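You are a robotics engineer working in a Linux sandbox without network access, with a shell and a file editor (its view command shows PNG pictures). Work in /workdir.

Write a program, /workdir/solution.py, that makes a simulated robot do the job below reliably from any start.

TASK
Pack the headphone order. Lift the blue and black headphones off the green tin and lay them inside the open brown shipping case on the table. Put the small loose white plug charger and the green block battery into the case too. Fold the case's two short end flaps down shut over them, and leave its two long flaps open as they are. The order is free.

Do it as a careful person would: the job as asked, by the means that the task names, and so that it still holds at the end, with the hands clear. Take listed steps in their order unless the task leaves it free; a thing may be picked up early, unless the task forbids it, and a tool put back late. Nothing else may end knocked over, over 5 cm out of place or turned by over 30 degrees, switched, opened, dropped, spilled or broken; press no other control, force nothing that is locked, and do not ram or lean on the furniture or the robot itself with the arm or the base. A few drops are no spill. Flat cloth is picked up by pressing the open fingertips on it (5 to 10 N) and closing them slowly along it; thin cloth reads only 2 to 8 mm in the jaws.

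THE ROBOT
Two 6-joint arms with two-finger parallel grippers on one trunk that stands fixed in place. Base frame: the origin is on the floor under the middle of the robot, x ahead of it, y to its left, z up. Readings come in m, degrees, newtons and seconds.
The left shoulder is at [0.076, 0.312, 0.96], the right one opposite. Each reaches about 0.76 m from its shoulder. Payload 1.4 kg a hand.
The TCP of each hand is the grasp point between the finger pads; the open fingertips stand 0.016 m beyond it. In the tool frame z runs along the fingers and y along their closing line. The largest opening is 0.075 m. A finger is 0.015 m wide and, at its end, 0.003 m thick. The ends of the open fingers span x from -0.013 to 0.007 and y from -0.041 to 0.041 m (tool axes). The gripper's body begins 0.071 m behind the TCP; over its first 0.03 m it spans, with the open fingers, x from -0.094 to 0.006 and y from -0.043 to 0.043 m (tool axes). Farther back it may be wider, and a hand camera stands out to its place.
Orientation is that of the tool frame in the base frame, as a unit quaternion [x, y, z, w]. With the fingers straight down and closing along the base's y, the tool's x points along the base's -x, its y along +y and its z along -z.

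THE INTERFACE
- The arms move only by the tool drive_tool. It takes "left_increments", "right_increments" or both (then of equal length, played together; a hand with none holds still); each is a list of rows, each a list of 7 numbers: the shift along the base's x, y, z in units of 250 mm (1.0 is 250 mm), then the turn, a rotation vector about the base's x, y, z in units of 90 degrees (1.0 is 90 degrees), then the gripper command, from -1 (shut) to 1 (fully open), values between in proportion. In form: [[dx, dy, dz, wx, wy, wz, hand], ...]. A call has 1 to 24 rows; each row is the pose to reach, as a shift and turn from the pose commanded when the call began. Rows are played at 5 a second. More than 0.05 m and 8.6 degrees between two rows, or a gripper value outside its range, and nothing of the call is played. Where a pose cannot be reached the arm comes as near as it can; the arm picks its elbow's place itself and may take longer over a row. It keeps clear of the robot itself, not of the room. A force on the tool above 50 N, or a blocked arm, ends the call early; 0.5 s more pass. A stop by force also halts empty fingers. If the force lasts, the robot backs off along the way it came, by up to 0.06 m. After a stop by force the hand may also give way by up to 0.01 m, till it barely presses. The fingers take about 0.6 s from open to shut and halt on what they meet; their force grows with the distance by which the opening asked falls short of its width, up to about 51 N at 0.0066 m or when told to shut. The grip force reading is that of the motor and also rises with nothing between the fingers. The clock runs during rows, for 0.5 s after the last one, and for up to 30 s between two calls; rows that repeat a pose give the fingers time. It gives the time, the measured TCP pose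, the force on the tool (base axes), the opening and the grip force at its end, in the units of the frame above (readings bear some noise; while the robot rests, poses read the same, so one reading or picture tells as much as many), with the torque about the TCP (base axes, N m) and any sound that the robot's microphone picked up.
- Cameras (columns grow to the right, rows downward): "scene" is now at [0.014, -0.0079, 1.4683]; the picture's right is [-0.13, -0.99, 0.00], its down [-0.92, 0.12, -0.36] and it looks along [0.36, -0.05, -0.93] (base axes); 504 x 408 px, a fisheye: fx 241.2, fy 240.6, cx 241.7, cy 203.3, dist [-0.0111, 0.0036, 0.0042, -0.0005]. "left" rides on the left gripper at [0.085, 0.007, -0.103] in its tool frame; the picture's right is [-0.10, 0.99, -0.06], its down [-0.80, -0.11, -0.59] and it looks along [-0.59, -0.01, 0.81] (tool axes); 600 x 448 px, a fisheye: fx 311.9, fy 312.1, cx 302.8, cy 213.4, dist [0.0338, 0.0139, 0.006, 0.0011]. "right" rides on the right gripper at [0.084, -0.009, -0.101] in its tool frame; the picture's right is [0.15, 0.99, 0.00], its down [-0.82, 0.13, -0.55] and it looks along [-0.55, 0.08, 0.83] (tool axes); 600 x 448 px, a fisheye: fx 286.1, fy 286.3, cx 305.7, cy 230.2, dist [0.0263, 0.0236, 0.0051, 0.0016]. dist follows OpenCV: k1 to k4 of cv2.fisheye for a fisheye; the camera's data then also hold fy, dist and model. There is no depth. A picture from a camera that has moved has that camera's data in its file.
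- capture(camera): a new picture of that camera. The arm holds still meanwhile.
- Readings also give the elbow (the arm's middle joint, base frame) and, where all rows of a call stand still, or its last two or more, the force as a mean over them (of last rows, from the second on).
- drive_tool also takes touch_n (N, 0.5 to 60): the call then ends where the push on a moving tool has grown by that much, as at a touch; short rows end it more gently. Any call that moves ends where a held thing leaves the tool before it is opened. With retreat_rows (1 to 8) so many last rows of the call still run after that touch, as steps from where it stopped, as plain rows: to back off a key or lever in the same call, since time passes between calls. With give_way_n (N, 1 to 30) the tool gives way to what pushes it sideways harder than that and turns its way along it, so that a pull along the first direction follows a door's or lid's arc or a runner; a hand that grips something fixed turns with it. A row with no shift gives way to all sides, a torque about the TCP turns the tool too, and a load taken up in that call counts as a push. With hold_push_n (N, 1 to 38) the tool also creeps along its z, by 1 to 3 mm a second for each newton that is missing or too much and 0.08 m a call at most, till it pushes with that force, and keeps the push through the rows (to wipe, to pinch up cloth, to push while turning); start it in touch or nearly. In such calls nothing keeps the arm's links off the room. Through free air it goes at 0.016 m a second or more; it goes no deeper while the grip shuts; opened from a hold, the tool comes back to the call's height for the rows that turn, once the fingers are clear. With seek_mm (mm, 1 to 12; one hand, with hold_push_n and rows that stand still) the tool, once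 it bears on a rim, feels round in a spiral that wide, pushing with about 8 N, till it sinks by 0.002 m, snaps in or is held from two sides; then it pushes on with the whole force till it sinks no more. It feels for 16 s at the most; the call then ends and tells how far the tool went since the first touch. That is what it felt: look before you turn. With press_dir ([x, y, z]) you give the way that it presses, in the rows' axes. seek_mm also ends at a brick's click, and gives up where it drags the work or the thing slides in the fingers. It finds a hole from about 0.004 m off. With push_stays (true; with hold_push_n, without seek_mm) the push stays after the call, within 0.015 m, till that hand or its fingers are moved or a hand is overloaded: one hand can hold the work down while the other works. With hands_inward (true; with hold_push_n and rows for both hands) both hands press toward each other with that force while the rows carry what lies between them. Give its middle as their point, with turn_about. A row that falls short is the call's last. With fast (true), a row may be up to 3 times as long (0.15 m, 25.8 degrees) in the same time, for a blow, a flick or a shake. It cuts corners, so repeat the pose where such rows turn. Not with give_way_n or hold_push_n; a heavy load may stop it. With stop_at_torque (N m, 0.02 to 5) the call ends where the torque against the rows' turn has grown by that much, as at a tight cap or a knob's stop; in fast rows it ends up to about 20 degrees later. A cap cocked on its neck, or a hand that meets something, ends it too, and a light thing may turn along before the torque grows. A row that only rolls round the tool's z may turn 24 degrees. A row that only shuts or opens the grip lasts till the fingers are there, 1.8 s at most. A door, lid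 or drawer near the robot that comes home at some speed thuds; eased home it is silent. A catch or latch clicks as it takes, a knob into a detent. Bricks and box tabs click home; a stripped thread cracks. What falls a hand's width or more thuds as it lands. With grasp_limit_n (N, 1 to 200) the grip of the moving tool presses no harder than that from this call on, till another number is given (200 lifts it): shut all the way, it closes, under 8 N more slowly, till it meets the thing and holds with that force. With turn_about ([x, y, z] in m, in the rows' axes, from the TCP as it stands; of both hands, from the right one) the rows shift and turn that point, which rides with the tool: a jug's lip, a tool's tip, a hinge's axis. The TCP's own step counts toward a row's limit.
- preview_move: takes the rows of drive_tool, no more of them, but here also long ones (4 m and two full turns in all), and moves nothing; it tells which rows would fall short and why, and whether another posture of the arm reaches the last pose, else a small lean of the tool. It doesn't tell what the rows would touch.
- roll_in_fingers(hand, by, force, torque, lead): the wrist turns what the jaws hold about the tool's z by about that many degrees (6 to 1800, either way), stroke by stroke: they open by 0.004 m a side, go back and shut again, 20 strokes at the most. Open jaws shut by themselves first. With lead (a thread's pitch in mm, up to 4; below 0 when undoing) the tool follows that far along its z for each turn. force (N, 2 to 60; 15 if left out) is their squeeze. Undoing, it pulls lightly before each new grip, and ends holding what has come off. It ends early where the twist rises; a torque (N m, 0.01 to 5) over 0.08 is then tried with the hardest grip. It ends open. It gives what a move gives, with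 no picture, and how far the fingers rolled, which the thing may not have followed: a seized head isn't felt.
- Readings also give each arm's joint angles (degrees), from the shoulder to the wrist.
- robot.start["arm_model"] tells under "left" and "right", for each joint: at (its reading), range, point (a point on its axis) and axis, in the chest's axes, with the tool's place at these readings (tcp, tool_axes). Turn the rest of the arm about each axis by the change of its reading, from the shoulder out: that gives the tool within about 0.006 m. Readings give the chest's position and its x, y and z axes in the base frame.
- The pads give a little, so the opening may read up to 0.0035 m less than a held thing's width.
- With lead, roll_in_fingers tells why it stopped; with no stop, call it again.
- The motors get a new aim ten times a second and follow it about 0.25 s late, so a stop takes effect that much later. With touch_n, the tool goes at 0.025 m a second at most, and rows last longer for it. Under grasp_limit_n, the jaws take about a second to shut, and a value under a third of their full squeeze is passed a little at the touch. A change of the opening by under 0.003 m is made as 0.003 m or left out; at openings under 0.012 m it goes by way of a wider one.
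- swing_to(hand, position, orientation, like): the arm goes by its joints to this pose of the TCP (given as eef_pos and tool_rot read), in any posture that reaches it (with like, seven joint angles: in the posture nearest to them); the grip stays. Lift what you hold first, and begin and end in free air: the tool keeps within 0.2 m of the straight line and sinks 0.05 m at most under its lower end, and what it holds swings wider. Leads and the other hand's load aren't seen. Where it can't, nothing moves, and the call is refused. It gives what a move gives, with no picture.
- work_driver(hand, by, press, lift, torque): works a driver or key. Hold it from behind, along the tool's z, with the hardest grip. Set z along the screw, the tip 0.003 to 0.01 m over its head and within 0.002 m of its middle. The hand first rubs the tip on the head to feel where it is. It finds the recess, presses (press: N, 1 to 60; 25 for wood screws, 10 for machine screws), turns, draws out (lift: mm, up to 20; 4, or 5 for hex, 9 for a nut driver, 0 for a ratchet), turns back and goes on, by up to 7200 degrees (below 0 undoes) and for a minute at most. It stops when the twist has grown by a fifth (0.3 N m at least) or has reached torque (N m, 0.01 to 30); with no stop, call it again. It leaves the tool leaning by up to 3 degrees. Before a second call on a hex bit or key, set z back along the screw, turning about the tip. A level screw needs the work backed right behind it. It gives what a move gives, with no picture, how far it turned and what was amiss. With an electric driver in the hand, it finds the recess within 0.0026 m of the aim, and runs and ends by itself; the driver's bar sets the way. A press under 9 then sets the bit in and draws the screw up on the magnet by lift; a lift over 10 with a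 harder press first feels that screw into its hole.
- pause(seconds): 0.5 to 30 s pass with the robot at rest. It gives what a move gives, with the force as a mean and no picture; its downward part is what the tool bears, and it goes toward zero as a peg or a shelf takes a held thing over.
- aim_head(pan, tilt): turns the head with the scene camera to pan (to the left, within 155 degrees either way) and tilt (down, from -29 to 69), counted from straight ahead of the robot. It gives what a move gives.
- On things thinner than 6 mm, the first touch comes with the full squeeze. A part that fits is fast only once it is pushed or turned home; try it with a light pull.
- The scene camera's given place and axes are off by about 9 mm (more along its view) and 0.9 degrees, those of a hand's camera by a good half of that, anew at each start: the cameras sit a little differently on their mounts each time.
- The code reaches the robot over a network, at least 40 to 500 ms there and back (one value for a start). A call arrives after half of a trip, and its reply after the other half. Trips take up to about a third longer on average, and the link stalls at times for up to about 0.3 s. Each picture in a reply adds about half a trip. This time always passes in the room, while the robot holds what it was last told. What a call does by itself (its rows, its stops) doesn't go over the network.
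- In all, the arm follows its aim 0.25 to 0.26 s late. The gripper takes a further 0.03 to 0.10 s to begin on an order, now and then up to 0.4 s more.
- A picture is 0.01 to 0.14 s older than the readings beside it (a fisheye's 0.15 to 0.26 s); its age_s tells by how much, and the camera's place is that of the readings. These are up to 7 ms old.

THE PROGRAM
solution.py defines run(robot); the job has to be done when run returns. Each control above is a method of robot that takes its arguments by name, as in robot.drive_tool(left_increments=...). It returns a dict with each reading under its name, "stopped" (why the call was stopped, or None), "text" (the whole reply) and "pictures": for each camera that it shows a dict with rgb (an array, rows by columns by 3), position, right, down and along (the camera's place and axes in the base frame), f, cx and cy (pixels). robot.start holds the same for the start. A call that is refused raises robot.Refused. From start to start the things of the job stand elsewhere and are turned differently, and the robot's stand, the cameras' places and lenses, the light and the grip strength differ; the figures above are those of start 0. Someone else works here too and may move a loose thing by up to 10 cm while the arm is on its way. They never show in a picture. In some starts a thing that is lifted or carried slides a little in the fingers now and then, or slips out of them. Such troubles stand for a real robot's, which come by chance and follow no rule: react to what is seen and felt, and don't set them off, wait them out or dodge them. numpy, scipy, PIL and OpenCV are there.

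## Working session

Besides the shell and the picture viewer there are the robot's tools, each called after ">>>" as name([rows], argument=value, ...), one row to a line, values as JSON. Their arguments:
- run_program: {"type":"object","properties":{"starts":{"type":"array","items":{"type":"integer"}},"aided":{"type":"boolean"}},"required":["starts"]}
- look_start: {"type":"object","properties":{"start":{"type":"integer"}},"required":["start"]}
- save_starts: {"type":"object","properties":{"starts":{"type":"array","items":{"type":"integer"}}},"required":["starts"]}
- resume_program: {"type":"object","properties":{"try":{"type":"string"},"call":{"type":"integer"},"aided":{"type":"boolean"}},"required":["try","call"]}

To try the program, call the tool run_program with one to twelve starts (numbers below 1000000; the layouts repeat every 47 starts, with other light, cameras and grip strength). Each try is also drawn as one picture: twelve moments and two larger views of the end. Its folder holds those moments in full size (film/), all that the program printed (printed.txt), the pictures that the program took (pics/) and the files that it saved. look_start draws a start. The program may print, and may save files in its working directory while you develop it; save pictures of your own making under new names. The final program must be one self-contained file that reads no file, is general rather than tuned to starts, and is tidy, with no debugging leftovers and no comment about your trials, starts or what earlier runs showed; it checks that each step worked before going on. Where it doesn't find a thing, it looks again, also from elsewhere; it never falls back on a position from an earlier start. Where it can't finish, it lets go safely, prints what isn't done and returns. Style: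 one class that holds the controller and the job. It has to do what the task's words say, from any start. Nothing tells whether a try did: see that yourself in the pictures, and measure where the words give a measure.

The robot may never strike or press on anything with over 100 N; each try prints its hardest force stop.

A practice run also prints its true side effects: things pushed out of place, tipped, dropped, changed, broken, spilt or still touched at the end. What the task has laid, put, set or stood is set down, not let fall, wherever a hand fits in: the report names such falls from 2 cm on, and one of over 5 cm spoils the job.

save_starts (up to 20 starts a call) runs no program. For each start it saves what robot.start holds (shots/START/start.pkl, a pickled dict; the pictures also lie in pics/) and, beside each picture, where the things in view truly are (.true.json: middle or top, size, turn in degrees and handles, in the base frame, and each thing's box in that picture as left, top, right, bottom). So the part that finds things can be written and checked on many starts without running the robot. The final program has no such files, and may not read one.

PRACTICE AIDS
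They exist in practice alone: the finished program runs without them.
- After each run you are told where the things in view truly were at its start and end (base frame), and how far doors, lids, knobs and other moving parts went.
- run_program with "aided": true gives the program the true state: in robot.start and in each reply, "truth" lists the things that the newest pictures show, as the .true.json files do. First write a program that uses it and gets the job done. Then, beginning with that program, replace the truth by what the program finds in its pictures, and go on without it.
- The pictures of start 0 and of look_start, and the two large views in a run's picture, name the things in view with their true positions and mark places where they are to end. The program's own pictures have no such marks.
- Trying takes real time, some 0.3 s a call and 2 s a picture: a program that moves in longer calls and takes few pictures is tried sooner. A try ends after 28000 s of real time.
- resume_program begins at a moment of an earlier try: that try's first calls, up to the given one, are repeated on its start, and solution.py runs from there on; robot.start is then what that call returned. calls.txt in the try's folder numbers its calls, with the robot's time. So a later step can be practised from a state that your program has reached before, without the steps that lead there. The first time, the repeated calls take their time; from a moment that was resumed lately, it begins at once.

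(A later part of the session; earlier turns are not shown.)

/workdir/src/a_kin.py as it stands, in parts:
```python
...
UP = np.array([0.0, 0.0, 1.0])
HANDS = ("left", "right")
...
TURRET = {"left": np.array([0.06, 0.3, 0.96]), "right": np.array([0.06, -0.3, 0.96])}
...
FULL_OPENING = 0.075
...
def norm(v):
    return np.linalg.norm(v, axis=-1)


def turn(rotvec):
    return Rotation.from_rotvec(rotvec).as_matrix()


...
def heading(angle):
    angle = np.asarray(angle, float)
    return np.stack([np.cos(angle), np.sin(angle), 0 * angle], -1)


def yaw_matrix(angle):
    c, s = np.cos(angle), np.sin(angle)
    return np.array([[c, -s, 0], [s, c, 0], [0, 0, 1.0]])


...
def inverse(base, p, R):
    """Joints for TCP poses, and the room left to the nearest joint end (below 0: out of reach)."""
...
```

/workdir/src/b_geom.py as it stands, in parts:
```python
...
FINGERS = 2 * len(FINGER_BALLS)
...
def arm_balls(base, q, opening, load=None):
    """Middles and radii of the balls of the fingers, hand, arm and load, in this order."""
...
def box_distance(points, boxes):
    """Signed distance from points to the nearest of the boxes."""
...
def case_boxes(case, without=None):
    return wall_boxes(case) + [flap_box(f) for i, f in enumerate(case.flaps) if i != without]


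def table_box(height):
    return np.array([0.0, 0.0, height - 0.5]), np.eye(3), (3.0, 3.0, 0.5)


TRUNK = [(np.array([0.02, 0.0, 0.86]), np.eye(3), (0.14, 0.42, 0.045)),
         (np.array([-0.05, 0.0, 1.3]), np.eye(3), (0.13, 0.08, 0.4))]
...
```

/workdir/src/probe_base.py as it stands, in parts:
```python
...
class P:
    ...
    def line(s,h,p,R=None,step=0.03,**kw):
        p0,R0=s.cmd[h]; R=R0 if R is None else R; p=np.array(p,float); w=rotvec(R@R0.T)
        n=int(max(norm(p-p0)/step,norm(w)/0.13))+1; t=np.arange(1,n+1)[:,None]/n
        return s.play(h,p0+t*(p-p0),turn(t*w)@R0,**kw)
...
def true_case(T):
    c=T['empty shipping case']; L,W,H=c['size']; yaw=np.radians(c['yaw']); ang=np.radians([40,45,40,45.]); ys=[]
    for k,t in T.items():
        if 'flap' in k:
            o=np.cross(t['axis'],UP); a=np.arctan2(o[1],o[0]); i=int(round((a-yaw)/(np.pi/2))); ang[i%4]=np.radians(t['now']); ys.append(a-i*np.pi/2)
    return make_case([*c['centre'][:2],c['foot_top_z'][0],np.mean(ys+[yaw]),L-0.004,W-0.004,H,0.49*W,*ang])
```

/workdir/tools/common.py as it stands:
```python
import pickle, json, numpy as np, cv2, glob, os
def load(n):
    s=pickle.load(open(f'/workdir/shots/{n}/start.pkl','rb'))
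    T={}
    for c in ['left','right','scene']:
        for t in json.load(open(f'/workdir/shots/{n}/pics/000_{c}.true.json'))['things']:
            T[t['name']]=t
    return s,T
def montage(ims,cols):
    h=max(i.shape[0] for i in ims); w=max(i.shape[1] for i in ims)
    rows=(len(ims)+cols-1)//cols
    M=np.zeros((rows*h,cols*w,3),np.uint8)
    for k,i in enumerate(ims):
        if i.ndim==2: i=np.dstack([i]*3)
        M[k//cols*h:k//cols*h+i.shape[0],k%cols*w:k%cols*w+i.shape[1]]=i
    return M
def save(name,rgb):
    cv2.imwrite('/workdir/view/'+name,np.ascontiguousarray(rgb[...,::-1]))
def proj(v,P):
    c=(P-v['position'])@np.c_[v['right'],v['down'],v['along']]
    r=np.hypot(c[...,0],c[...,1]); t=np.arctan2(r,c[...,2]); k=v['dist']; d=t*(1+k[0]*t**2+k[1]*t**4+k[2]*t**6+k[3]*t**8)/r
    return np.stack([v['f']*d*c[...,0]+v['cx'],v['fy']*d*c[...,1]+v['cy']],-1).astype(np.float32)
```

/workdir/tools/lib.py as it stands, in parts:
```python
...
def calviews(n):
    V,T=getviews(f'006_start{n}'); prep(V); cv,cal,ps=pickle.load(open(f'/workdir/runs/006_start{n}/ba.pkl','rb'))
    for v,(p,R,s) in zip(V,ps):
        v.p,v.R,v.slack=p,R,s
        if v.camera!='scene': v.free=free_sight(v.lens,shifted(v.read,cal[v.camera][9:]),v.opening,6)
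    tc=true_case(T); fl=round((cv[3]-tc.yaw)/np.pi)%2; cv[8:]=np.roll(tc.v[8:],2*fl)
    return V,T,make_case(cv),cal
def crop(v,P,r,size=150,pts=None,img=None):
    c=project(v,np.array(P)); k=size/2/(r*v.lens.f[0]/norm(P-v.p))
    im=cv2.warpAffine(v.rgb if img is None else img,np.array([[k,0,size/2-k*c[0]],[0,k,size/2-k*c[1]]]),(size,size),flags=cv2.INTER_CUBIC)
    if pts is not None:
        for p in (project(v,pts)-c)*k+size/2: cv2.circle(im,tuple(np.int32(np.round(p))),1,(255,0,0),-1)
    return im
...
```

View /workdir/view/a.png

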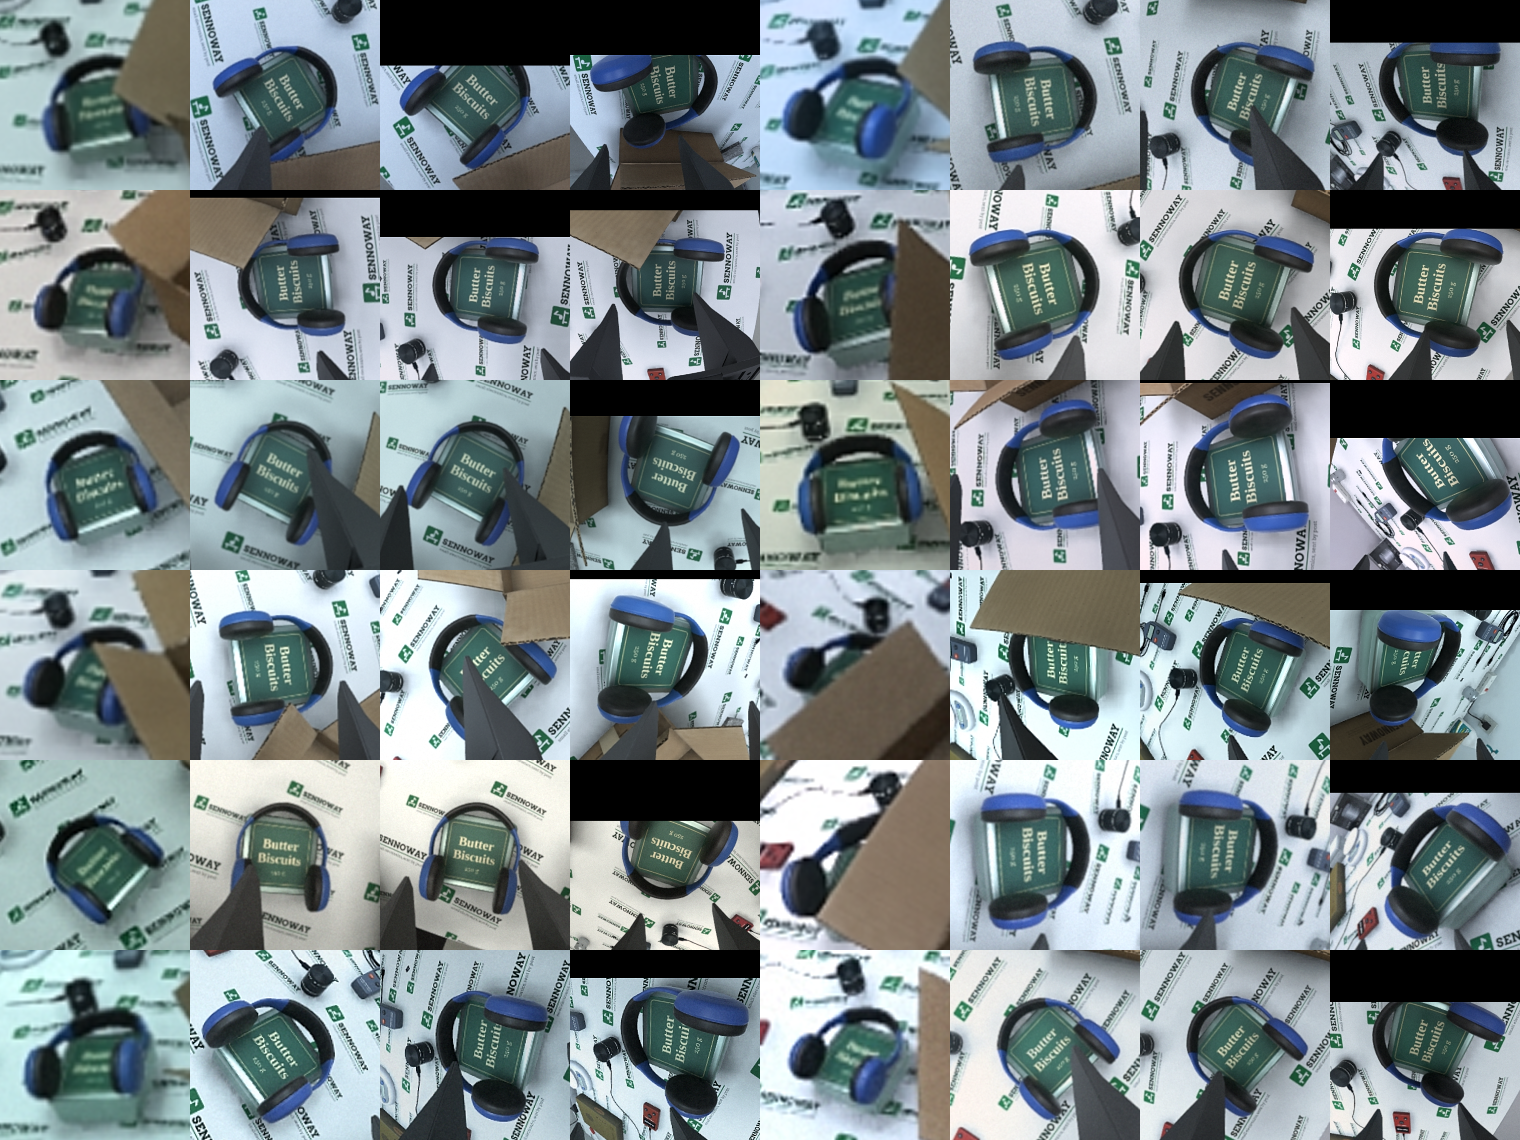

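```bash
cd /workdir && cat > tools/t_lay.py <<'E'
from lib import *
for n in range(47):
    s,T=load(n); o=f'{n:2d}'
    for k in ['empty shipping case','headphones','plug charger','block battery']:
        if k not in T: o+=' | '+' '*33; continue
        c=np.array(T[k]['centre']); d=[c-TURRET[h] for h in HANDS]; i=np.argmin([norm(x[:2]) for x in d])
        rel=T[k]['yaw']+(90 if k=='headphones' else 0)-np.degrees(np.arctan2(d[i][1],d[i][0]))
        o+=' | %.2f %5.2f L%.2f R%.2f %4d %.3f'%(c[0],c[1],norm(d[0][:2]),norm(d[1][:2]),(rel+180)%360-180,T[k]['size'][0])
    print(o,T['empty shipping case']['foot_top_z'][0])
E
cd tools && python t_lay.py
```

```text
 0 | 0.59  0.05 L0.59 R0.64   17 0.283 | 0.55  0.33 L0.49 R0.80   11 0.151 | 0.51 -0.24 L0.70 R0.46   -7 0.058 | 0.51 -0.19 L0.66 R0.46  117 0.025 0.714
 1 | 0.56 -0.04 L0.61 R0.56 -132 0.304 | 0.57  0.30 L0.51 R0.79  -15 0.163 | 0.37 -0.27 L0.64 R0.31 -105 0.063 | 0.47 -0.36 L0.78 R0.41   29 0.028 0.816
 2 | 0.59  0.06 L0.58 R0.64  -10 0.268 | 0.57  0.33 L0.51 R0.81   -9 0.144 | 0.58 -0.20 L0.73 R0.53 -164 0.062 | 0.43 -0.23 L0.65 R0.38   48 0.025 0.705
 3 | 0.43  0.07 L0.43 R0.52  133 0.321 | 0.51  0.43 L0.47 R0.86    1 0.172 | 0.45 -0.19 L0.62 R0.40 -163 0.065 | 0.32 -0.15 L0.52 R0.30  160 0.028 0.796
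 4 | 0.52 -0.04 L0.58 R0.53    4 0.284 | 0.41  0.20 L0.37 R0.61   39 0.152 | 0.66 -0.24 L0.81 R0.60  -84 0.057 | 0.56 -0.28 L0.77 R0.50  -36 0.025 0.735
 5 | 0.58 -0.19 L0.72 R0.54 -176 0.329 | 0.61  0.12 L0.58 R0.70   25 0.176 |                                   | 0.49 -0.62 L1.02 R0.54  177 0.029 0.81
 6 | 0.60  0.04 L0.60 R0.64  148 0.295 | 0.61  0.33 L0.55 R0.84  -17 0.158 | 0.46 -0.18 L0.63 R0.42  152 0.060 | 0.43 -0.29 L0.70 R0.38   95 0.026 0.741
 7 | 0.52 -0.05 L0.58 R0.52  113 0.278 | 0.75  0.10 L0.72 R0.80  -17 0.149 | 0.38 -0.26 L0.65 R0.32  -11 0.055 | 0.29 -0.20 L0.56 R0.25  -77 0.025 0.71
 8 | 0.59 -0.05 L0.63 R0.59   28 0.270 | 0.36  0.23 L0.31 R0.61   66 0.144 |                                   |                                   0.716
 9 | 0.59  0.25 L0.54 R0.76 -179 0.331 | 0.68  0.60 L0.69 R1.09  -18 0.177 | 0.68 -0.11 L0.74 R0.65  179 0.066 | 0.43 -0.07 L0.52 R0.43 -175 0.028 0.824
10 | 0.67 -0.02 L0.69 R0.67 -140 0.313 | 0.72  0.37 L0.66 R0.94   -5 0.168 | 0.60 -0.28 L0.79 R0.54  160 0.061 | 0.53 -0.35 L0.80 R0.47  165 0.028 0.797
11 | 0.52 -0.03 L0.56 R0.53  156 0.273 | 0.57  0.28 L0.51 R0.77  -18 0.146 | 0.42 -0.28 L0.69 R0.36    3 0.060 | 0.35 -0.34 L0.70 R0.29    0 0.025 0.705
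12 | 0.58  0.15 L0.54 R0.69   18 0.304 | 0.63  0.42 L0.58 R0.92  -25 0.174 | 0.58 -0.28 L0.78 R0.52   28 0.069 | 0.58 -0.23 L0.74 R0.52 -168 0.028 0.803
13 | 0.57  0.01 L0.58 R0.60   20 0.274 | 0.73  0.26 L0.67 R0.87   10 0.147 |                                   | 0.47 -0.27 L0.70 R0.41   93 0.025 0.712
14 | 0.50  0.05 L0.51 R0.57  108 0.342 | 0.57  0.41 L0.53 R0.88  -21 0.183 | 0.45 -0.28 L0.70 R0.39   92 0.066 | 0.45 -0.22 L0.64 R0.39   36 0.028 0.824
15 | 0.49 -0.12 L0.60 R0.47  -23 0.270 | 0.54  0.26 L0.48 R0.74    4 0.145 |                                   | 0.36 -0.28 L0.65 R0.30  139 0.025 0.716
16 | 0.54 -0.12 L0.64 R0.51 -122 0.314 | 0.67  0.31 L0.61 R0.86   -4 0.168 | 0.50 -0.37 L0.80 R0.44  -89 0.069 | 0.43 -0.37 L0.76 R0.37   89 0.028 0.803
17 | 0.57 -0.03 L0.61 R0.57  135 0.288 | 0.71  0.23 L0.65 R0.84    2 0.154 | 0.46 -0.28 L0.71 R0.40    8 0.063 |                                   0.71
18 | 0.57 -0.10 L0.65 R0.55  -25 0.276 | 0.60  0.24 L0.54 R0.77  -16 0.148 | 0.49 -0.32 L0.75 R0.43  105 0.060 | 0.44 -0.27 L0.68 R0.38   -6 0.025 0.731
19 | 0.48  0.06 L0.48 R0.55  -67 0.353 | 0.50  0.42 L0.46 R0.84   -2 0.189 | 0.45 -0.25 L0.68 R0.40  178 0.067 | 0.37 -0.19 L0.58 R0.33 -114 0.028 0.801
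20 | 0.51  0.10 L0.49 R0.61 -156 0.264 | 0.57  0.37 L0.51 R0.84   12 0.142 | 0.59 -0.23 L0.75 R0.54  -75 0.058 | 0.40 -0.11 L0.53 R0.39    4 0.024 0.707
21 | 0.62 -0.12 L0.70 R0.59  173 0.284 | 0.65  0.22 L0.59 R0.79    8 0.152 | 0.41 -0.27 L0.67 R0.36  117 0.056 | 0.40 -0.34 L0.72 R0.34  177 0.025 0.723
22 | 0.58 -0.00 L0.60 R0.60   71 0.276 | 0.55  0.35 L0.49 R0.81  -13 0.148 | 0.59 -0.23 L0.76 R0.54  109 0.063 | 0.39 -0.16 L0.57 R0.36  -54 0.026 0.735
23 | 0.59 -0.03 L0.63 R0.60  147 0.283 | 0.65  0.28 L0.59 R0.83   -5 0.151 | 0.47 -0.23 L0.67 R0.41  -88 0.062 | 0.45 -0.30 L0.72 R0.39   32 0.025 0.716
24 | 0.46 -0.09 L0.55 R0.45   56 0.287 | 0.60  0.22 L0.54 R0.75    8 0.154 | 0.45 -0.38 L0.78 R0.39 -122 0.062 | 0.39 -0.29 L0.67 R0.33  -11 0.025 0.706
25 | 0.45 -0.06 L0.53 R0.46  -95 0.264 | 0.46  0.29 L0.40 R0.71  -13 0.141 | 0.47 -0.28 L0.71 R0.41  169 0.053 | 0.35 -0.27 L0.64 R0.29  159 0.024 0.706
26 | 0.57 -0.04 L0.62 R0.58  145 0.285 | 0.60  0.31 L0.54 R0.81   17 0.153 | 0.53 -0.26 L0.73 R0.47   58 0.062 | 0.39 -0.15 L0.56 R0.36  -76 0.026 0.726
27 | 0.40  0.01 L0.44 R0.46  -53 0.292 | 0.49  0.35 L0.43 R0.78    0 0.156 | 0.53 -0.29 L0.75 R0.47  161 0.056 | 0.43 -0.26 L0.67 R0.37  -84 0.025 0.718
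28 | 0.51  0.06 L0.51 R0.58  159 0.287 | 0.49  0.37 L0.44 R0.80  -11 0.154 | 0.46 -0.24 L0.67 R0.40   79 0.059 | 0.41 -0.25 L0.65 R0.35    6 0.026 0.742
29 | 0.50 -0.08 L0.58 R0.49   77 0.275 | 0.49  0.30 L0.43 R0.74  -16 0.148 | 0.41 -0.30 L0.70 R0.35   -5 0.061 | 0.29 -0.30 L0.64 R0.23 -122 0.026 0.732
30 | 0.54  0.27 L0.48 R0.75    0 0.347 | 0.63  0.62 L0.65 R1.08  -28 0.186 | 0.62  0.03 L0.62 R0.65   -2 0.062 | 0.58 -0.06 L0.63 R0.58  -37 0.028 0.808
31 | 0.56 -0.11 L0.65 R0.54   -1 0.292 | 0.61  0.25 L0.56 R0.78    3 0.156 | 0.58 -0.36 L0.84 R0.52  -53 0.057 | 0.45 -0.35 L0.75 R0.39  125 0.025 0.729
32 | 0.56  0.08 L0.54 R0.63  -48 0.287 | 0.57  0.35 L0.52 R0.83   -6 0.154 | 0.53 -0.22 L0.70 R0.47   60 0.060 | 0.43 -0.22 L0.64 R0.38  -66 0.025 0.708
33 | 0.55  0.05 L0.55 R0.60   19 0.288 | 0.60  0.33 L0.55 R0.83   -9 0.154 | 0.49 -0.23 L0.68 R0.44  -13 0.061 | 0.40 -0.28 L0.68 R0.34   96 0.025 0.718
34 | 0.60 -0.01 L0.62 R0.61  -47 0.289 | 0.60  0.29 L0.54 R0.80  -17 0.155 | 0.55 -0.24 L0.72 R0.49   43 0.058 | 0.39 -0.23 L0.62 R0.34   40 0.026 0.74
35 | 0.57  0.03 L0.57 R0.61  -83 0.290 | 0.55  0.36 L0.49 R0.82   -3 0.155 | 0.45 -0.30 L0.71 R0.39  -71 0.063 | 0.50 -0.21 L0.67 R0.45 -171 0.026 0.737
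36 | 0.52  0.03 L0.53 R0.57  -31 0.337 | 0.55  0.40 L0.50 R0.86    0 0.180 | 0.47 -0.25 L0.69 R0.41 -116 0.064 | 0.39 -0.27 L0.66 R0.33 -168 0.028 0.806
37 | 0.62  0.03 L0.63 R0.65 -124 0.342 | 0.75  0.32 L0.69 R0.93   -8 0.183 | 0.62 -0.34 L0.85 R0.57  -31 0.067 | 0.54 -0.27 L0.74 R0.48  158 0.028 0.803
38 | 0.52 -0.01 L0.55 R0.54   69 0.290 | 0.61  0.26 L0.55 R0.78   -1 0.155 | 0.48 -0.28 L0.72 R0.42  -88 0.058 | 0.41 -0.30 L0.69 R0.35 -100 0.026 0.73
39 | 0.72 -0.10 L0.77 R0.69 -101 0.320 | 0.76  0.34 L0.70 R0.94    0 0.172 | 0.56 -0.30 L0.78 R0.50  -14 0.064 | 0.48 -0.18 L0.64 R0.44  -12 0.027 0.782
40 | 0.70  0.00 L0.71 R0.71  100 0.317 | 0.75  0.30 L0.69 R0.91  -14 0.170 | 0.70 -0.34 L0.90 R0.64   86 0.068 | 0.65 -0.25 L0.80 R0.59   71 0.027 0.788
41 | 0.67  0.05 L0.66 R0.71   73 0.316 | 0.69  0.39 L0.64 R0.93  -17 0.169 | 0.55 -0.23 L0.72 R0.50   41 0.070 | 0.43 -0.32 L0.72 R0.37  -56 0.028 0.817
42 | 0.57 -0.06 L0.62 R0.56  -16 0.302 | 0.58  0.33 L0.52 R0.81    4 0.162 | 0.57 -0.30 L0.79 R0.51  143 0.061 | 0.38 -0.27 L0.65 R0.32 -174 0.027 0.792
43 | 0.50 -0.03 L0.55 R0.52  -34 0.275 | 0.56  0.28 L0.50 R0.77  -13 0.147 |                                   | 0.39 -0.32 L0.70 R0.33   95 0.024 0.707
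44 | 0.55  0.20 L0.50 R0.69  179 0.339 | 0.64  0.59 L0.65 R1.06  -20 0.182 | 0.46 -0.03 L0.52 R0.48  121 0.067 | 0.38 -0.04 L0.46 R0.41 -176 0.028 0.8
45 | 0.55 -0.06 L0.61 R0.55  -79 0.276 | 0.59  0.26 L0.53 R0.77  -13 0.148 | 0.45 -0.31 L0.73 R0.39  -93 0.056 | 0.39 -0.29 L0.68 R0.33  107 0.024 0.709
46 | 0.55  0.37 L0.50 R0.83 -121 0.334 | 0.36  0.71 L0.50 R1.05  -32 0.179 | 0.74  0.19 L0.69 R0.84  123 0.068 | 0.63  0.12 L0.60 R0.71  176 0.028 0.81
```

```bash
cd /workdir && cat > tools/t_hp.py <<'E'
from lib import *
# ortho views of the headphones in their own frame, from the closest views
ims=[]
for n in (3,6,11,1):
    V,T,case,cal=calviews(n); hp=T['headphones']; s=hp['size'][1]/0.168; A=yaw_matrix(np.radians(hp['yaw']+90))
    print(hp['size'],s,hp['foot_top_z'],T['biscuit tin lid']['foot_top_z'],hp['tilt'],(np.array(hp['centre'])-T['biscuit tin lid']['centre'])@A)
    for v in V:
        if v.tag=='headphones': ims.append(crop(v,np.array(hp['centre']),0.125,380))
save('a.png',montage(ims,4))
E
cd tools && python t_hp.py
```

```text
[0.172, 0.19, 0.076] 1.130952380952381 [0.85, 0.93] [0.839, 0.853] 1 [0.    0.    0.044]
[0.158, 0.175, 0.07] 1.0416666666666665 [0.791, 0.865] [0.78, 0.794] 1 [0.001 0.    0.041]
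[0.146, 0.162, 0.065] 0.9642857142857143 [0.751, 0.819] [0.741, 0.754] 1 [0.001 0.    0.037]
[0.163, 0.181, 0.072] 1.0773809523809523 [0.868, 0.944] [0.857, 0.871] 1 [0.    0.    0.042]
```

View /workdir/view/a.png

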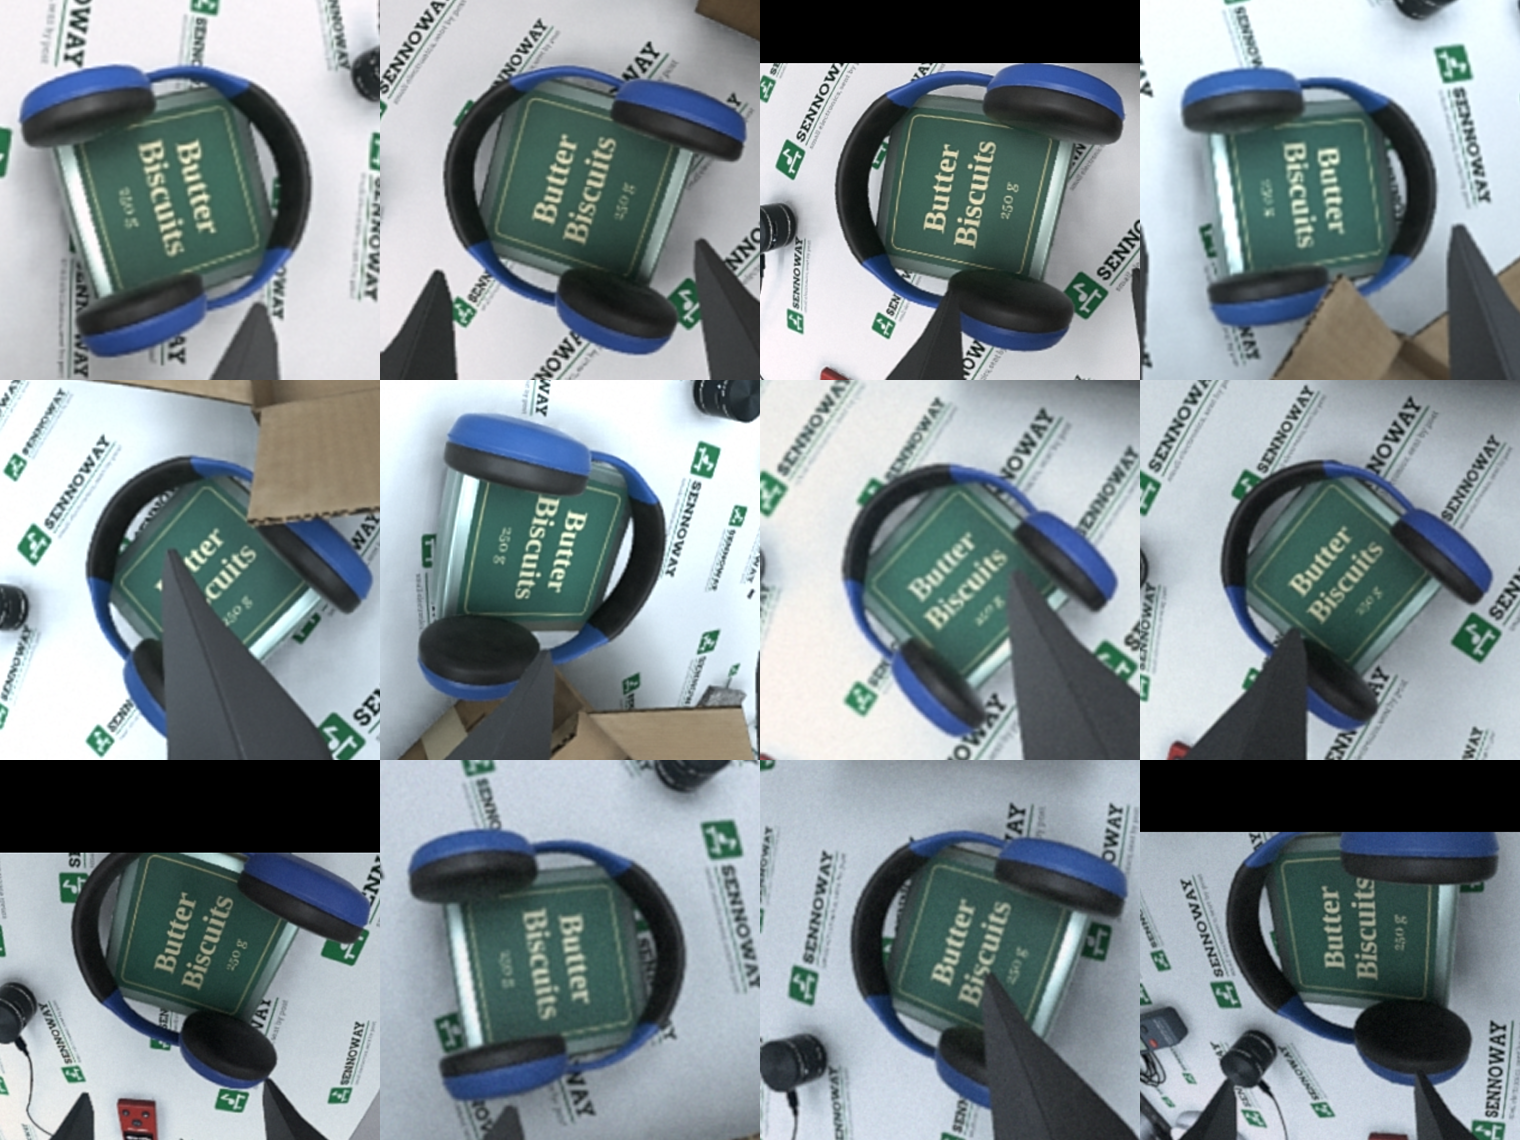

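```bash
cd /workdir && cat > src/d_shapes.py <<'E'


# ---------------------------------------------------------------- the things to be packed
# Headphones of size 1 lying on a level: x points to the band, z is the height over the level.
CUP, CUP_HALF, CUP_TOE = np.array([-0.046, 0.0585, 0.034]), np.array([0.037, 0.015, 0.0335]), 0.05
BAND = np.array([[-0.008, 0.069, 0.028], [0.014, 0.069, 0.024], [0.036, 0.062, 0.021],
                 [0.055, 0.048, 0.018], [0.069, 0.027, 0.015], [0.075, 0.0, 0.014]])
TIN_HALF = np.array([0.066, 0.066, 0.0252])
MIRROR = np.array([1, -1, 1])
PRONGS = 0.019


def make_headphones(v):
    """Headphones from (x, y, level, yaw, size), with their boxes, balls and places to grip."""
    foot, yaw, size, axes = np.array(v[:3]), v[3], v[4], yaw_matrix(v[3])
    thing = Rec(name="headphones", v=np.array(v), middle=foot + UP * 0.03 * size, radius=0.09 * size,
                boxes=[], grips=[])
    ring = heading(np.arange(8) * np.pi / 4)[:, [0, 2, 1]] * (CUP_HALF - CUP_HALF[1])
    half = np.vstack([np.c_[CUP + ring, np.full(8, CUP_HALF[1])], np.c_[BAND, np.linspace(0.008, 0.013, 6)]])
    balls = np.vstack([half, half[:-1] * [1, -1, 1, 1]]) * size
    thing.balls = np.c_[foot + balls[:, :3] @ axes.T, balls[:, 3]]
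    for side in (1, -1):
        cup, band = (foot + size * (part * [1, side, 1]) @ axes.T for part in (CUP, BAND[[0, 2, 4]]))
        thing.boxes.append((cup, yaw_matrix(yaw + side * CUP_TOE), size * CUP_HALF * [0.92, 1, 0.95]))
        for a, b in zip(band, band[1:]):
            along = yaw_matrix(np.arctan2(b[1] - a[1], b[0] - a[0]))
            thing.boxes.append(((a + b) / 2, along, (norm(b - a) / 2, 0.005, 0.012)))
        thing.grips.append(Rec(point=cup + size * (0.004 * axes[:, 0] + 0.002 * UP), width=0.031 * size,
                               across=yaw + side * CUP_TOE + np.pi / 2, slide=0.010, rise=0.010))
    thing.boxes.append((foot + size * axes @ BAND[-1], axes, size * np.array([0.007, 0.027, 0.014])))
    return thing


def make_block(name, v):
    """The charger's body or the battery from (x, y, level, yaw, length, width, height)."""
    axes, half = yaw_matrix(v[3]), np.array(v[4:7]) / 2
    middle = np.array(v[:3]) + UP * half[2]
    outer = half + [PRONGS * (name == "charger"), 0, 0]
    balls = middle + np.vstack([CORNERS * (half - 0.004), np.outer([1, -1], [outer[0] - 0.004, 0, 0])]) @ axes.T
    point = np.array(v[:3]) + UP * max(0.021, 1.2 * half[2])
    grips = [Rec(point=point, width=v[4 + k], across=v[3] + k * np.pi / 2, slide=0.2 * half[1 - k], rise=0.005)
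             for k in (0, 1) if outer[k] < 0.023]
    return Rec(name=name, v=np.array(v), middle=middle, radius=norm(half), body=(middle, axes, half),
               boxes=[(middle, axes, outer)], balls=np.c_[balls, np.full(10, 0.004)], grips=grips)


def make_thing(name, v):
    return make_headphones(v) if name == "headphones" else make_block(name, v)


def tin_box(headphones):
    half = TIN_HALF * headphones.v[4]
    return headphones.v[:3] - UP * half[2], yaw_matrix(headphones.v[3]), half
E
cat > src/e_plan.py <<'E'


# ---------------------------------------------------------------- planning grips and places
FLOOR = 0.005


def tool_down(across, tilt):
    """Axes of a tool that closes along a heading and points down, but for a tilt about that line."""
    y, level = heading(across + 0 * tilt), heading(across + np.pi / 2 + 0 * tilt)
    z = np.sin(tilt)[..., None] * level - np.cos(tilt)[..., None] * UP
    return np.stack([np.cross(y, z), y, z], -1)


def crowding(gap, wanted):
    """A cost that is 0 from the wanted gap on, 4 at no gap and steep beyond."""
    return 4 * np.maximum(1 - gap / wanted, 0) ** 3


def posture_cost(base, p, R, opening, boxes, grounds):
    """Joints for tool poses, and a cost for reach, for crowding the boxes and for touching the grounds."""
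    q, room = inverse(base, p, R)
    cost = np.where(room < 0, 200 - 200 * room, 0.4 * np.exp(-np.abs(room) / 0.08))
    middles, radii = arm_balls(base, q[room >= 0], opening)
    over = box_distance(middles, grounds) - radii
    cost[room >= 0] += (crowding((box_distance(middles, boxes) - radii).min(-1), 0.028)
                        + crowding(over[:, :FINGERS].min(-1), 0.007) + crowding(over[:, FINGERS:].min(-1), 0.02))
    return q, cost


def evolve(cost_of, first, spread, rounds=6):
    """The best of a set of samples after some rounds of varying the better ones."""
    rng = np.random.default_rng(1)
    u, cost = first, cost_of(first)
    for k in range(rounds):
        keep = np.argsort(cost)[:40 - 5 * k]
        if cost[keep[0]] > 230:
            break
        noise = rng.normal(0, 0.3 * 0.75 ** k, (600, u.shape[1])) * (rng.random((600, u.shape[1])) < 0.5)
        varied = u[rng.choice(keep, 600)] + noise * spread
        u, cost = np.vstack([u[keep], varied]), np.r_[cost[keep], cost_of(varied)]
    return u[cost.argmin()], cost.min()


def plan_transfer(base, thing, grip, across, case, boxes, grounds):
    """The best pose to take a thing by a grip together with the best pose to lay it in the case.

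    A sample holds the tool's tilt, lean and swivel at the thing, its slide and rise on the thing,
    the thing's place in the case, its turn, and its slant there about x and y.
    """
    wide, narrow = min(grip.width + 0.044, FULL_OPENING), grip.width + 0.016
    along = heading(across + np.pi / 2)
    spread = np.r_[1.2, 0.35, 0.2, grip.slide, grip.rise, case.size[:2] / 2 - 0.8 * thing.radius, np.pi, 0.3, 0.3]
    stiff = 1.0 if thing.name == "charger" else 2.0 if thing.name == "battery" else 4.0

    def taking(u):
        true = tool_down(across, u[:, 0])
        p = grip.point + u[:, 3:4] * along + u[:, 4:5] * UP
        q, cost = posture_cost(base, p, turn(u[:, 1:2] * along + u[:, 2:3] * UP) @ true, wide, boxes,
                               grounds + thing.boxes)
        return q, p, true, cost + (u[:, :5] / spread[:5]) ** 2 @ [0.3, 0.5 * stiff, 0.3 * stiff, 0.4, 0.4]

    def laying(u, p, true):
        Q = turn(np.c_[u[:, 8:], 0 * u[:, 7]]) @ turn(u[:, 7:8] * UP)
        load = (thing.balls[:, :3] - p[:, None]) @ np.swapaxes(Q, 1, 2)
        tcp = case.foot + u[:, 5:7] @ case.axes.T[:2] - load.mean(1)
        tcp[:, 2] = case.table + FLOOR - (load[..., 2] - thing.balls[:, 3]).min(1)
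        q, cost = posture_cost(base, tcp, Q @ true, narrow, boxes, [table_box(case.table + FLOOR - 0.002)])
        near = cost < 200
        gap = (box_distance(tcp[near, None] + load[near], boxes) - thing.balls[:, 3]).min(1)
        cost[near] += crowding(gap, 0.028)
        cost += 100 * np.maximum(np.abs(u[:, 5:7]) / spread[5:7] - 1, 0).sum(1)
        return q, Q, tcp, cost + 0.5 * stiff * ((u[:, 8:] / spread[8:]) ** 2).sum(1)

    def total(u):
        _, p, true, cost = taking(u)
        return cost + laying(u, p, true)[3]

    rng = np.random.default_rng(0)
    u = rng.uniform(-1, 1, (6000, 10)) * spread
    cost = taking(u[:1500])[3]
    if cost.min() > 30:
        return Rec(cost=np.inf)
    chosen = rng.choice(np.argsort(cost)[:max((cost < cost.min() + 3).sum(), 20)], len(u))
    u[:, :5] = u[chosen, :5]
    best, cost = evolve(total, u, spread)
    take, p, true, taken = taking(best[None])
    lay, Q, tcp, _ = laying(best[None], p, true)
    laid = np.r_[(tcp[0] + Q[0] @ (thing.middle - p[0]))[:2], case.table + FLOOR, thing.v[3] + best[7], thing.v[4:]]
    return Rec(cost=cost, taken=taken[0], u=best, take=take[0], lay=lay[0], wide=wide, narrow=narrow, width=grip.width,
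               load=np.c_[(thing.balls[:, :3] - p[0]) @ true[0], thing.balls[:, 3]], laid=make_thing(thing.name, laid))
E
cat >> tools/lib.py <<'E'
def true_things(T):
    o={}
    if 'headphones' in T:
        t=T['headphones']; s=t['size'][1]/0.168; o['headphones']=make_headphones([*t['centre'][:2],t['centre'][2]-0.0325*s,np.radians(t['yaw']+90),s])
    if 'plug charger' in T:
        t=T['plug charger']; L,W,H=t['size']; y=np.radians(t['yaw']); c=np.array(t['centre'])-heading(y)*0.15*L
        o['charger']=make_block('charger',[*c[:2],t['foot_top_z'][0],y,0.7*L,W,H])
    if 'block battery' in T:
        t=T['block battery']; o['battery']=make_block('battery',[*t['centre'][:2],t['foot_top_z'][0],np.radians(t['yaw']),*t['size']])
    return o
E
cat > tools/t_plan.py <<'E'
from lib import *
for n in map(int,sys.argv[1:]):
    s,T=load(n); case=true_case(T); th=true_things(T); tin=tin_box(th['headphones']); o=f'{n:2d}'; t0=time.time()
    for k in list(th):
        t=th[k]; boxes=case_boxes(case)+TRUNK[:1]+[b for j,x in th.items() if j!=k for b in x.boxes]; ps=[]
        for h in HANDS:
            for g in t.grips:
                for f in (0,np.pi):
                    p=plan_transfer(TURRET[h],t,g,g.across+f,case,boxes,[table_box(case.table),tin]); p.hand=h; ps.append(p)
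        p=min(ps,key=lambda p:p.cost)
        if p.cost>1e5: o+=' | none'; continue
        th[k]=p.laid; d=np.degrees(p.u)
        o+=' | %s %s %5.1f (%.1f) t%3d l%3d s%2d'%(k[0],p.hand[0],p.cost,p.taken,d[0],d[1],norm(d[8:]))
    print(o,'%.1fs'%(time.time()-t0),flush=True)
E
cd tools && (python t_plan.py $(seq 0 23) > /tmp/a.txt & python t_plan.py $(seq 24 46) > /tmp/b.txt; wait; cat /tmp/a.txt /tmp/b.txt)
```

```text
 0 | h l   0.4 (0.1) t  3 l  0 s 6 | c r   8.3 (5.8) t-45 l 12 s 5 | b r   2.5 (0.5) t-38 l -5 s 4 1.2s
 1 | h l   3.5 (0.3) t-48 l -3 s 6 | c r   2.5 (0.7) t-36 l  1 s18 | b r   1.3 (0.4) t-21 l  2 s 8 1.2s
 2 | h l   0.8 (0.2) t  0 l  0 s 6 | c r   7.5 (0.8) t-33 l -9 s15 | b l   2.9 (0.2) t-40 l  2 s 1 1.2s
 3 | h l   0.2 (0.1) t  0 l  0 s 3 | c r   1.6 (1.0) t-18 l -9 s11 | b l   2.6 (1.6) t -8 l-14 s 3 1.3s
 4 | h l   1.6 (0.2) t-20 l  0 s11 | c r   4.3 (2.4) t-31 l 16 s 5 | b r   0.6 (0.3) t-24 l -7 s 4 1.4s
 5 | h r   2.1 (0.9) t-70 l  0 s10 | b r   0.4 (0.4) t-24 l -7 s 0 0.9s
 6 | h l   1.4 (0.3) t-25 l  0 s10 | c l   1.8 (0.4) t-40 l  3 s 4 | b r   2.5 (0.1) t -9 l -2 s17 1.0s
 7 | h l   4.9 (1.3) t-51 l-13 s22 | c r   1.4 (0.3) t-40 l -1 s 9 | b r   0.9 (0.5) t-23 l -4 s 3 1.4s
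 8 | h r   1.7 (0.2) t-22 l -1 s13 0.7s
 9 | h l   1.8 (0.6) t-55 l -3 s 9 | c r   7.7 (0.9) t-45 l -2 s 9 | b l   0.3 (0.2) t-28 l  0 s 1 1.1s
10 | h l   6.3 (0.3) t-45 l  3 s 1 | c r   8.8 (1.4) t-34 l -6 s13 | b r   7.7 (0.7) t-48 l 11 s 6 0.7s
11 | h l   1.0 (0.2) t -9 l -3 s 5 | c r   1.6 (0.2) t-25 l  0 s 7 | b r   1.6 (0.4) t-25 l -2 s 8 0.9s
12 | h l   1.9 (0.3) t-29 l -3 s 9 | c r   8.6 (2.0) t-35 l  9 s16 | b r   5.5 (0.6) t-26 l  9 s 2 0.7s
13 | h l   2.4 (0.6) t-33 l  5 s14 | b r   1.6 (0.2) t-34 l  5 s 9 0.7s
14 | h l   0.4 (0.2) t-30 l  3 s 2 | c r   1.4 (0.3) t-19 l -2 s12 | b r   1.8 (1.0) t-25 l-17 s 7 1.0s
15 | h l   1.7 (0.1) t  3 l -2 s13 | b r   1.9 (1.5) t  6 l-16 s 5 1.3s
16 | h l   2.3 (0.8) t-48 l  0 s 0 | c r   2.1 (1.2) t-27 l -6 s13 | b r   1.3 (0.7) t-25 l -3 s 4 1.0s
17 | h l   2.2 (0.5) t-29 l  7 s14 | c r   1.6 (0.5) t-43 l -3 s 6 0.4s
18 | h l   6.5 (0.3) t-50 l -1 s 4 | c r   2.0 (0.3) t-21 l  0 s10 | b r   3.3 (1.7) t-44 l  2 s11 1.1s
19 | h l   0.3 (0.1) t -4 l  0 s 4 | c r   1.3 (0.7) t-42 l-12 s14 | b r   1.9 (0.6) t-47 l -9 s 6 1.3s
20 | h l   0.7 (0.2) t -1 l  1 s 7 | c r   2.6 (0.6) t -2 l  1 s12 | b l   1.5 (0.8) t-45 l -4 s 5 1.4s
21 | h r   5.9 (1.5) t-73 l -4 s15 | c r   4.5 (3.9) t-30 l-11 s13 | b r   0.4 (0.1) t-34 l -2 s 2 1.2s
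22 | h l   2.1 (0.4) t  0 l  1 s11 | c r   3.3 (0.6) t-15 l  4 s19 | b l   2.7 (0.6) t-43 l -6 s 9 1.3s
23 | h l   4.0 (0.3) t-46 l  0 s10 | c r   2.8 (0.4) t-41 l  5 s15 | b r   1.8 (0.2) t-34 l -3 s 6 1.1s
24 | h l   0.8 (0.3) t-15 l  0 s 3 | c r   1.0 (0.3) t-11 l -4 s 8 | b r   4.3 (3.2) t-41 l-23 s 2 1.4s
25 | h l   0.3 (0.1) t 16 l  1 s 1 | c r   1.8 (0.9) t-13 l -7 s 8 | b r   2.4 (0.7) t-43 l -2 s 7 1.6s
26 | h l   1.3 (0.3) t -5 l  6 s 9 | c r   2.1 (0.1) t-29 l  0 s21 | b r   4.8 (3.5) t-51 l 23 s 7 1.4s
27 | h l   0.2 (0.0) t  9 l  0 s 4 | c r   0.7 (0.2) t-15 l -3 s10 | b r   0.6 (0.2) t-32 l  0 s 7 1.3s
28 | h l   0.3 (0.1) t  4 l  3 s 2 | c r   7.6 (4.6) t -3 l  6 s22 | b r   0.8 (0.2) t-46 l  0 s 4 1.6s
29 | h l   0.7 (0.1) t 11 l -3 s 2 | c r   2.3 (1.8) t-26 l -8 s 6 | b r   0.9 (0.1) t-20 l  0 s 5 1.5s
30 | h l   1.4 (1.0) t-47 l -6 s 4 | c l  21.1 (20.3) t-38 l 12 s11 | b r   6.3 (1.2) t-40 l  1 s11 1.2s
31 | h l   4.7 (1.6) t-43 l -2 s 3 | c r   4.0 (1.1) t-18 l  0 s19 | b r   1.3 (0.7) t -4 l-11 s 3 1.1s
32 | h l   0.5 (0.1) t-16 l  1 s 4 | c r   4.9 (0.5) t-21 l  1 s12 | b l   0.6 (0.3) t-37 l -4 s 4 1.0s
33 | h l   0.6 (0.1) t -8 l -2 s 6 | c r   2.3 (0.3) t-41 l  0 s 6 | b r   1.5 (0.6) t-35 l -2 s 7 1.1s
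34 | h l   1.9 (0.8) t-17 l  2 s 9 | c r   3.4 (0.4) t-31 l  4 s 7 | b l   0.9 (0.2) t-44 l -4 s 4 1.4s
35 | h l   1.4 (0.3) t -2 l  0 s 6 | c r   1.9 (0.2) t -5 l  0 s10 | b r   2.9 (1.0) t-45 l-11 s10 1.2s
36 | h l   0.7 (0.2) t-19 l -4 s 7 | c r   1.4 (0.7) t-41 l -8 s 6 | b r   0.7 (0.2) t-14 l -2 s 1 1.1s
37 | h l   1.7 (0.8) t-53 l  0 s 6 | c r   1.9 (0.6) t-21 l -3 s15 | b r   1.9 (0.5) t-49 l -5 s 8 0.8s
38 | h l   1.1 (0.4) t-12 l  0 s 6 | c r   2.4 (1.1) t-26 l -5 s16 | b r   1.1 (0.5) t-20 l -2 s 6 1.4s
39 | h l   7.1 (0.4) t-49 l  0 s 8 | c r   9.6 (2.3) t-32 l-11 s12 | b r   7.2 (0.3) t-45 l  5 s13 1.0s
40 | h l   7.3 (0.7) t-51 l  3 s 3 | none | b r   5.6 (0.4) t-43 l  5 s 2 0.6s
41 | h l   6.6 (0.5) t-44 l  6 s 2 | c r  11.1 (0.3) t-23 l -4 s11 | b r   6.7 (0.2) t-28 l -4 s 9 0.9s
42 | h l   2.5 (0.7) t-33 l  0 s 1 | c r   1.6 (0.6) t-19 l -7 s17 | b r   0.5 (0.1) t-31 l -3 s 5 1.1s
43 | h l   0.7 (0.1) t -8 l  0 s 5 | b r   0.4 (0.2) t-20 l -1 s 4 0.8s
44 | h l   0.6 (0.4) t-33 l  0 s 1 | c l   3.2 (2.5) t-22 l-12 s 8 | b l   0.5 (0.3) t-30 l  6 s 4 1.4s
45 | h l   1.9 (0.5) t-22 l -5 s11 | c r   3.5 (2.4) t-21 l -8 s 2 | b r   1.4 (0.3) t-39 l -4 s 4 1.0s
46 | h l   0.4 (0.2) t-16 l  0 s 3 | none | b l   3.8 (3.2) t-48 l 23 s 3 0.8s
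```

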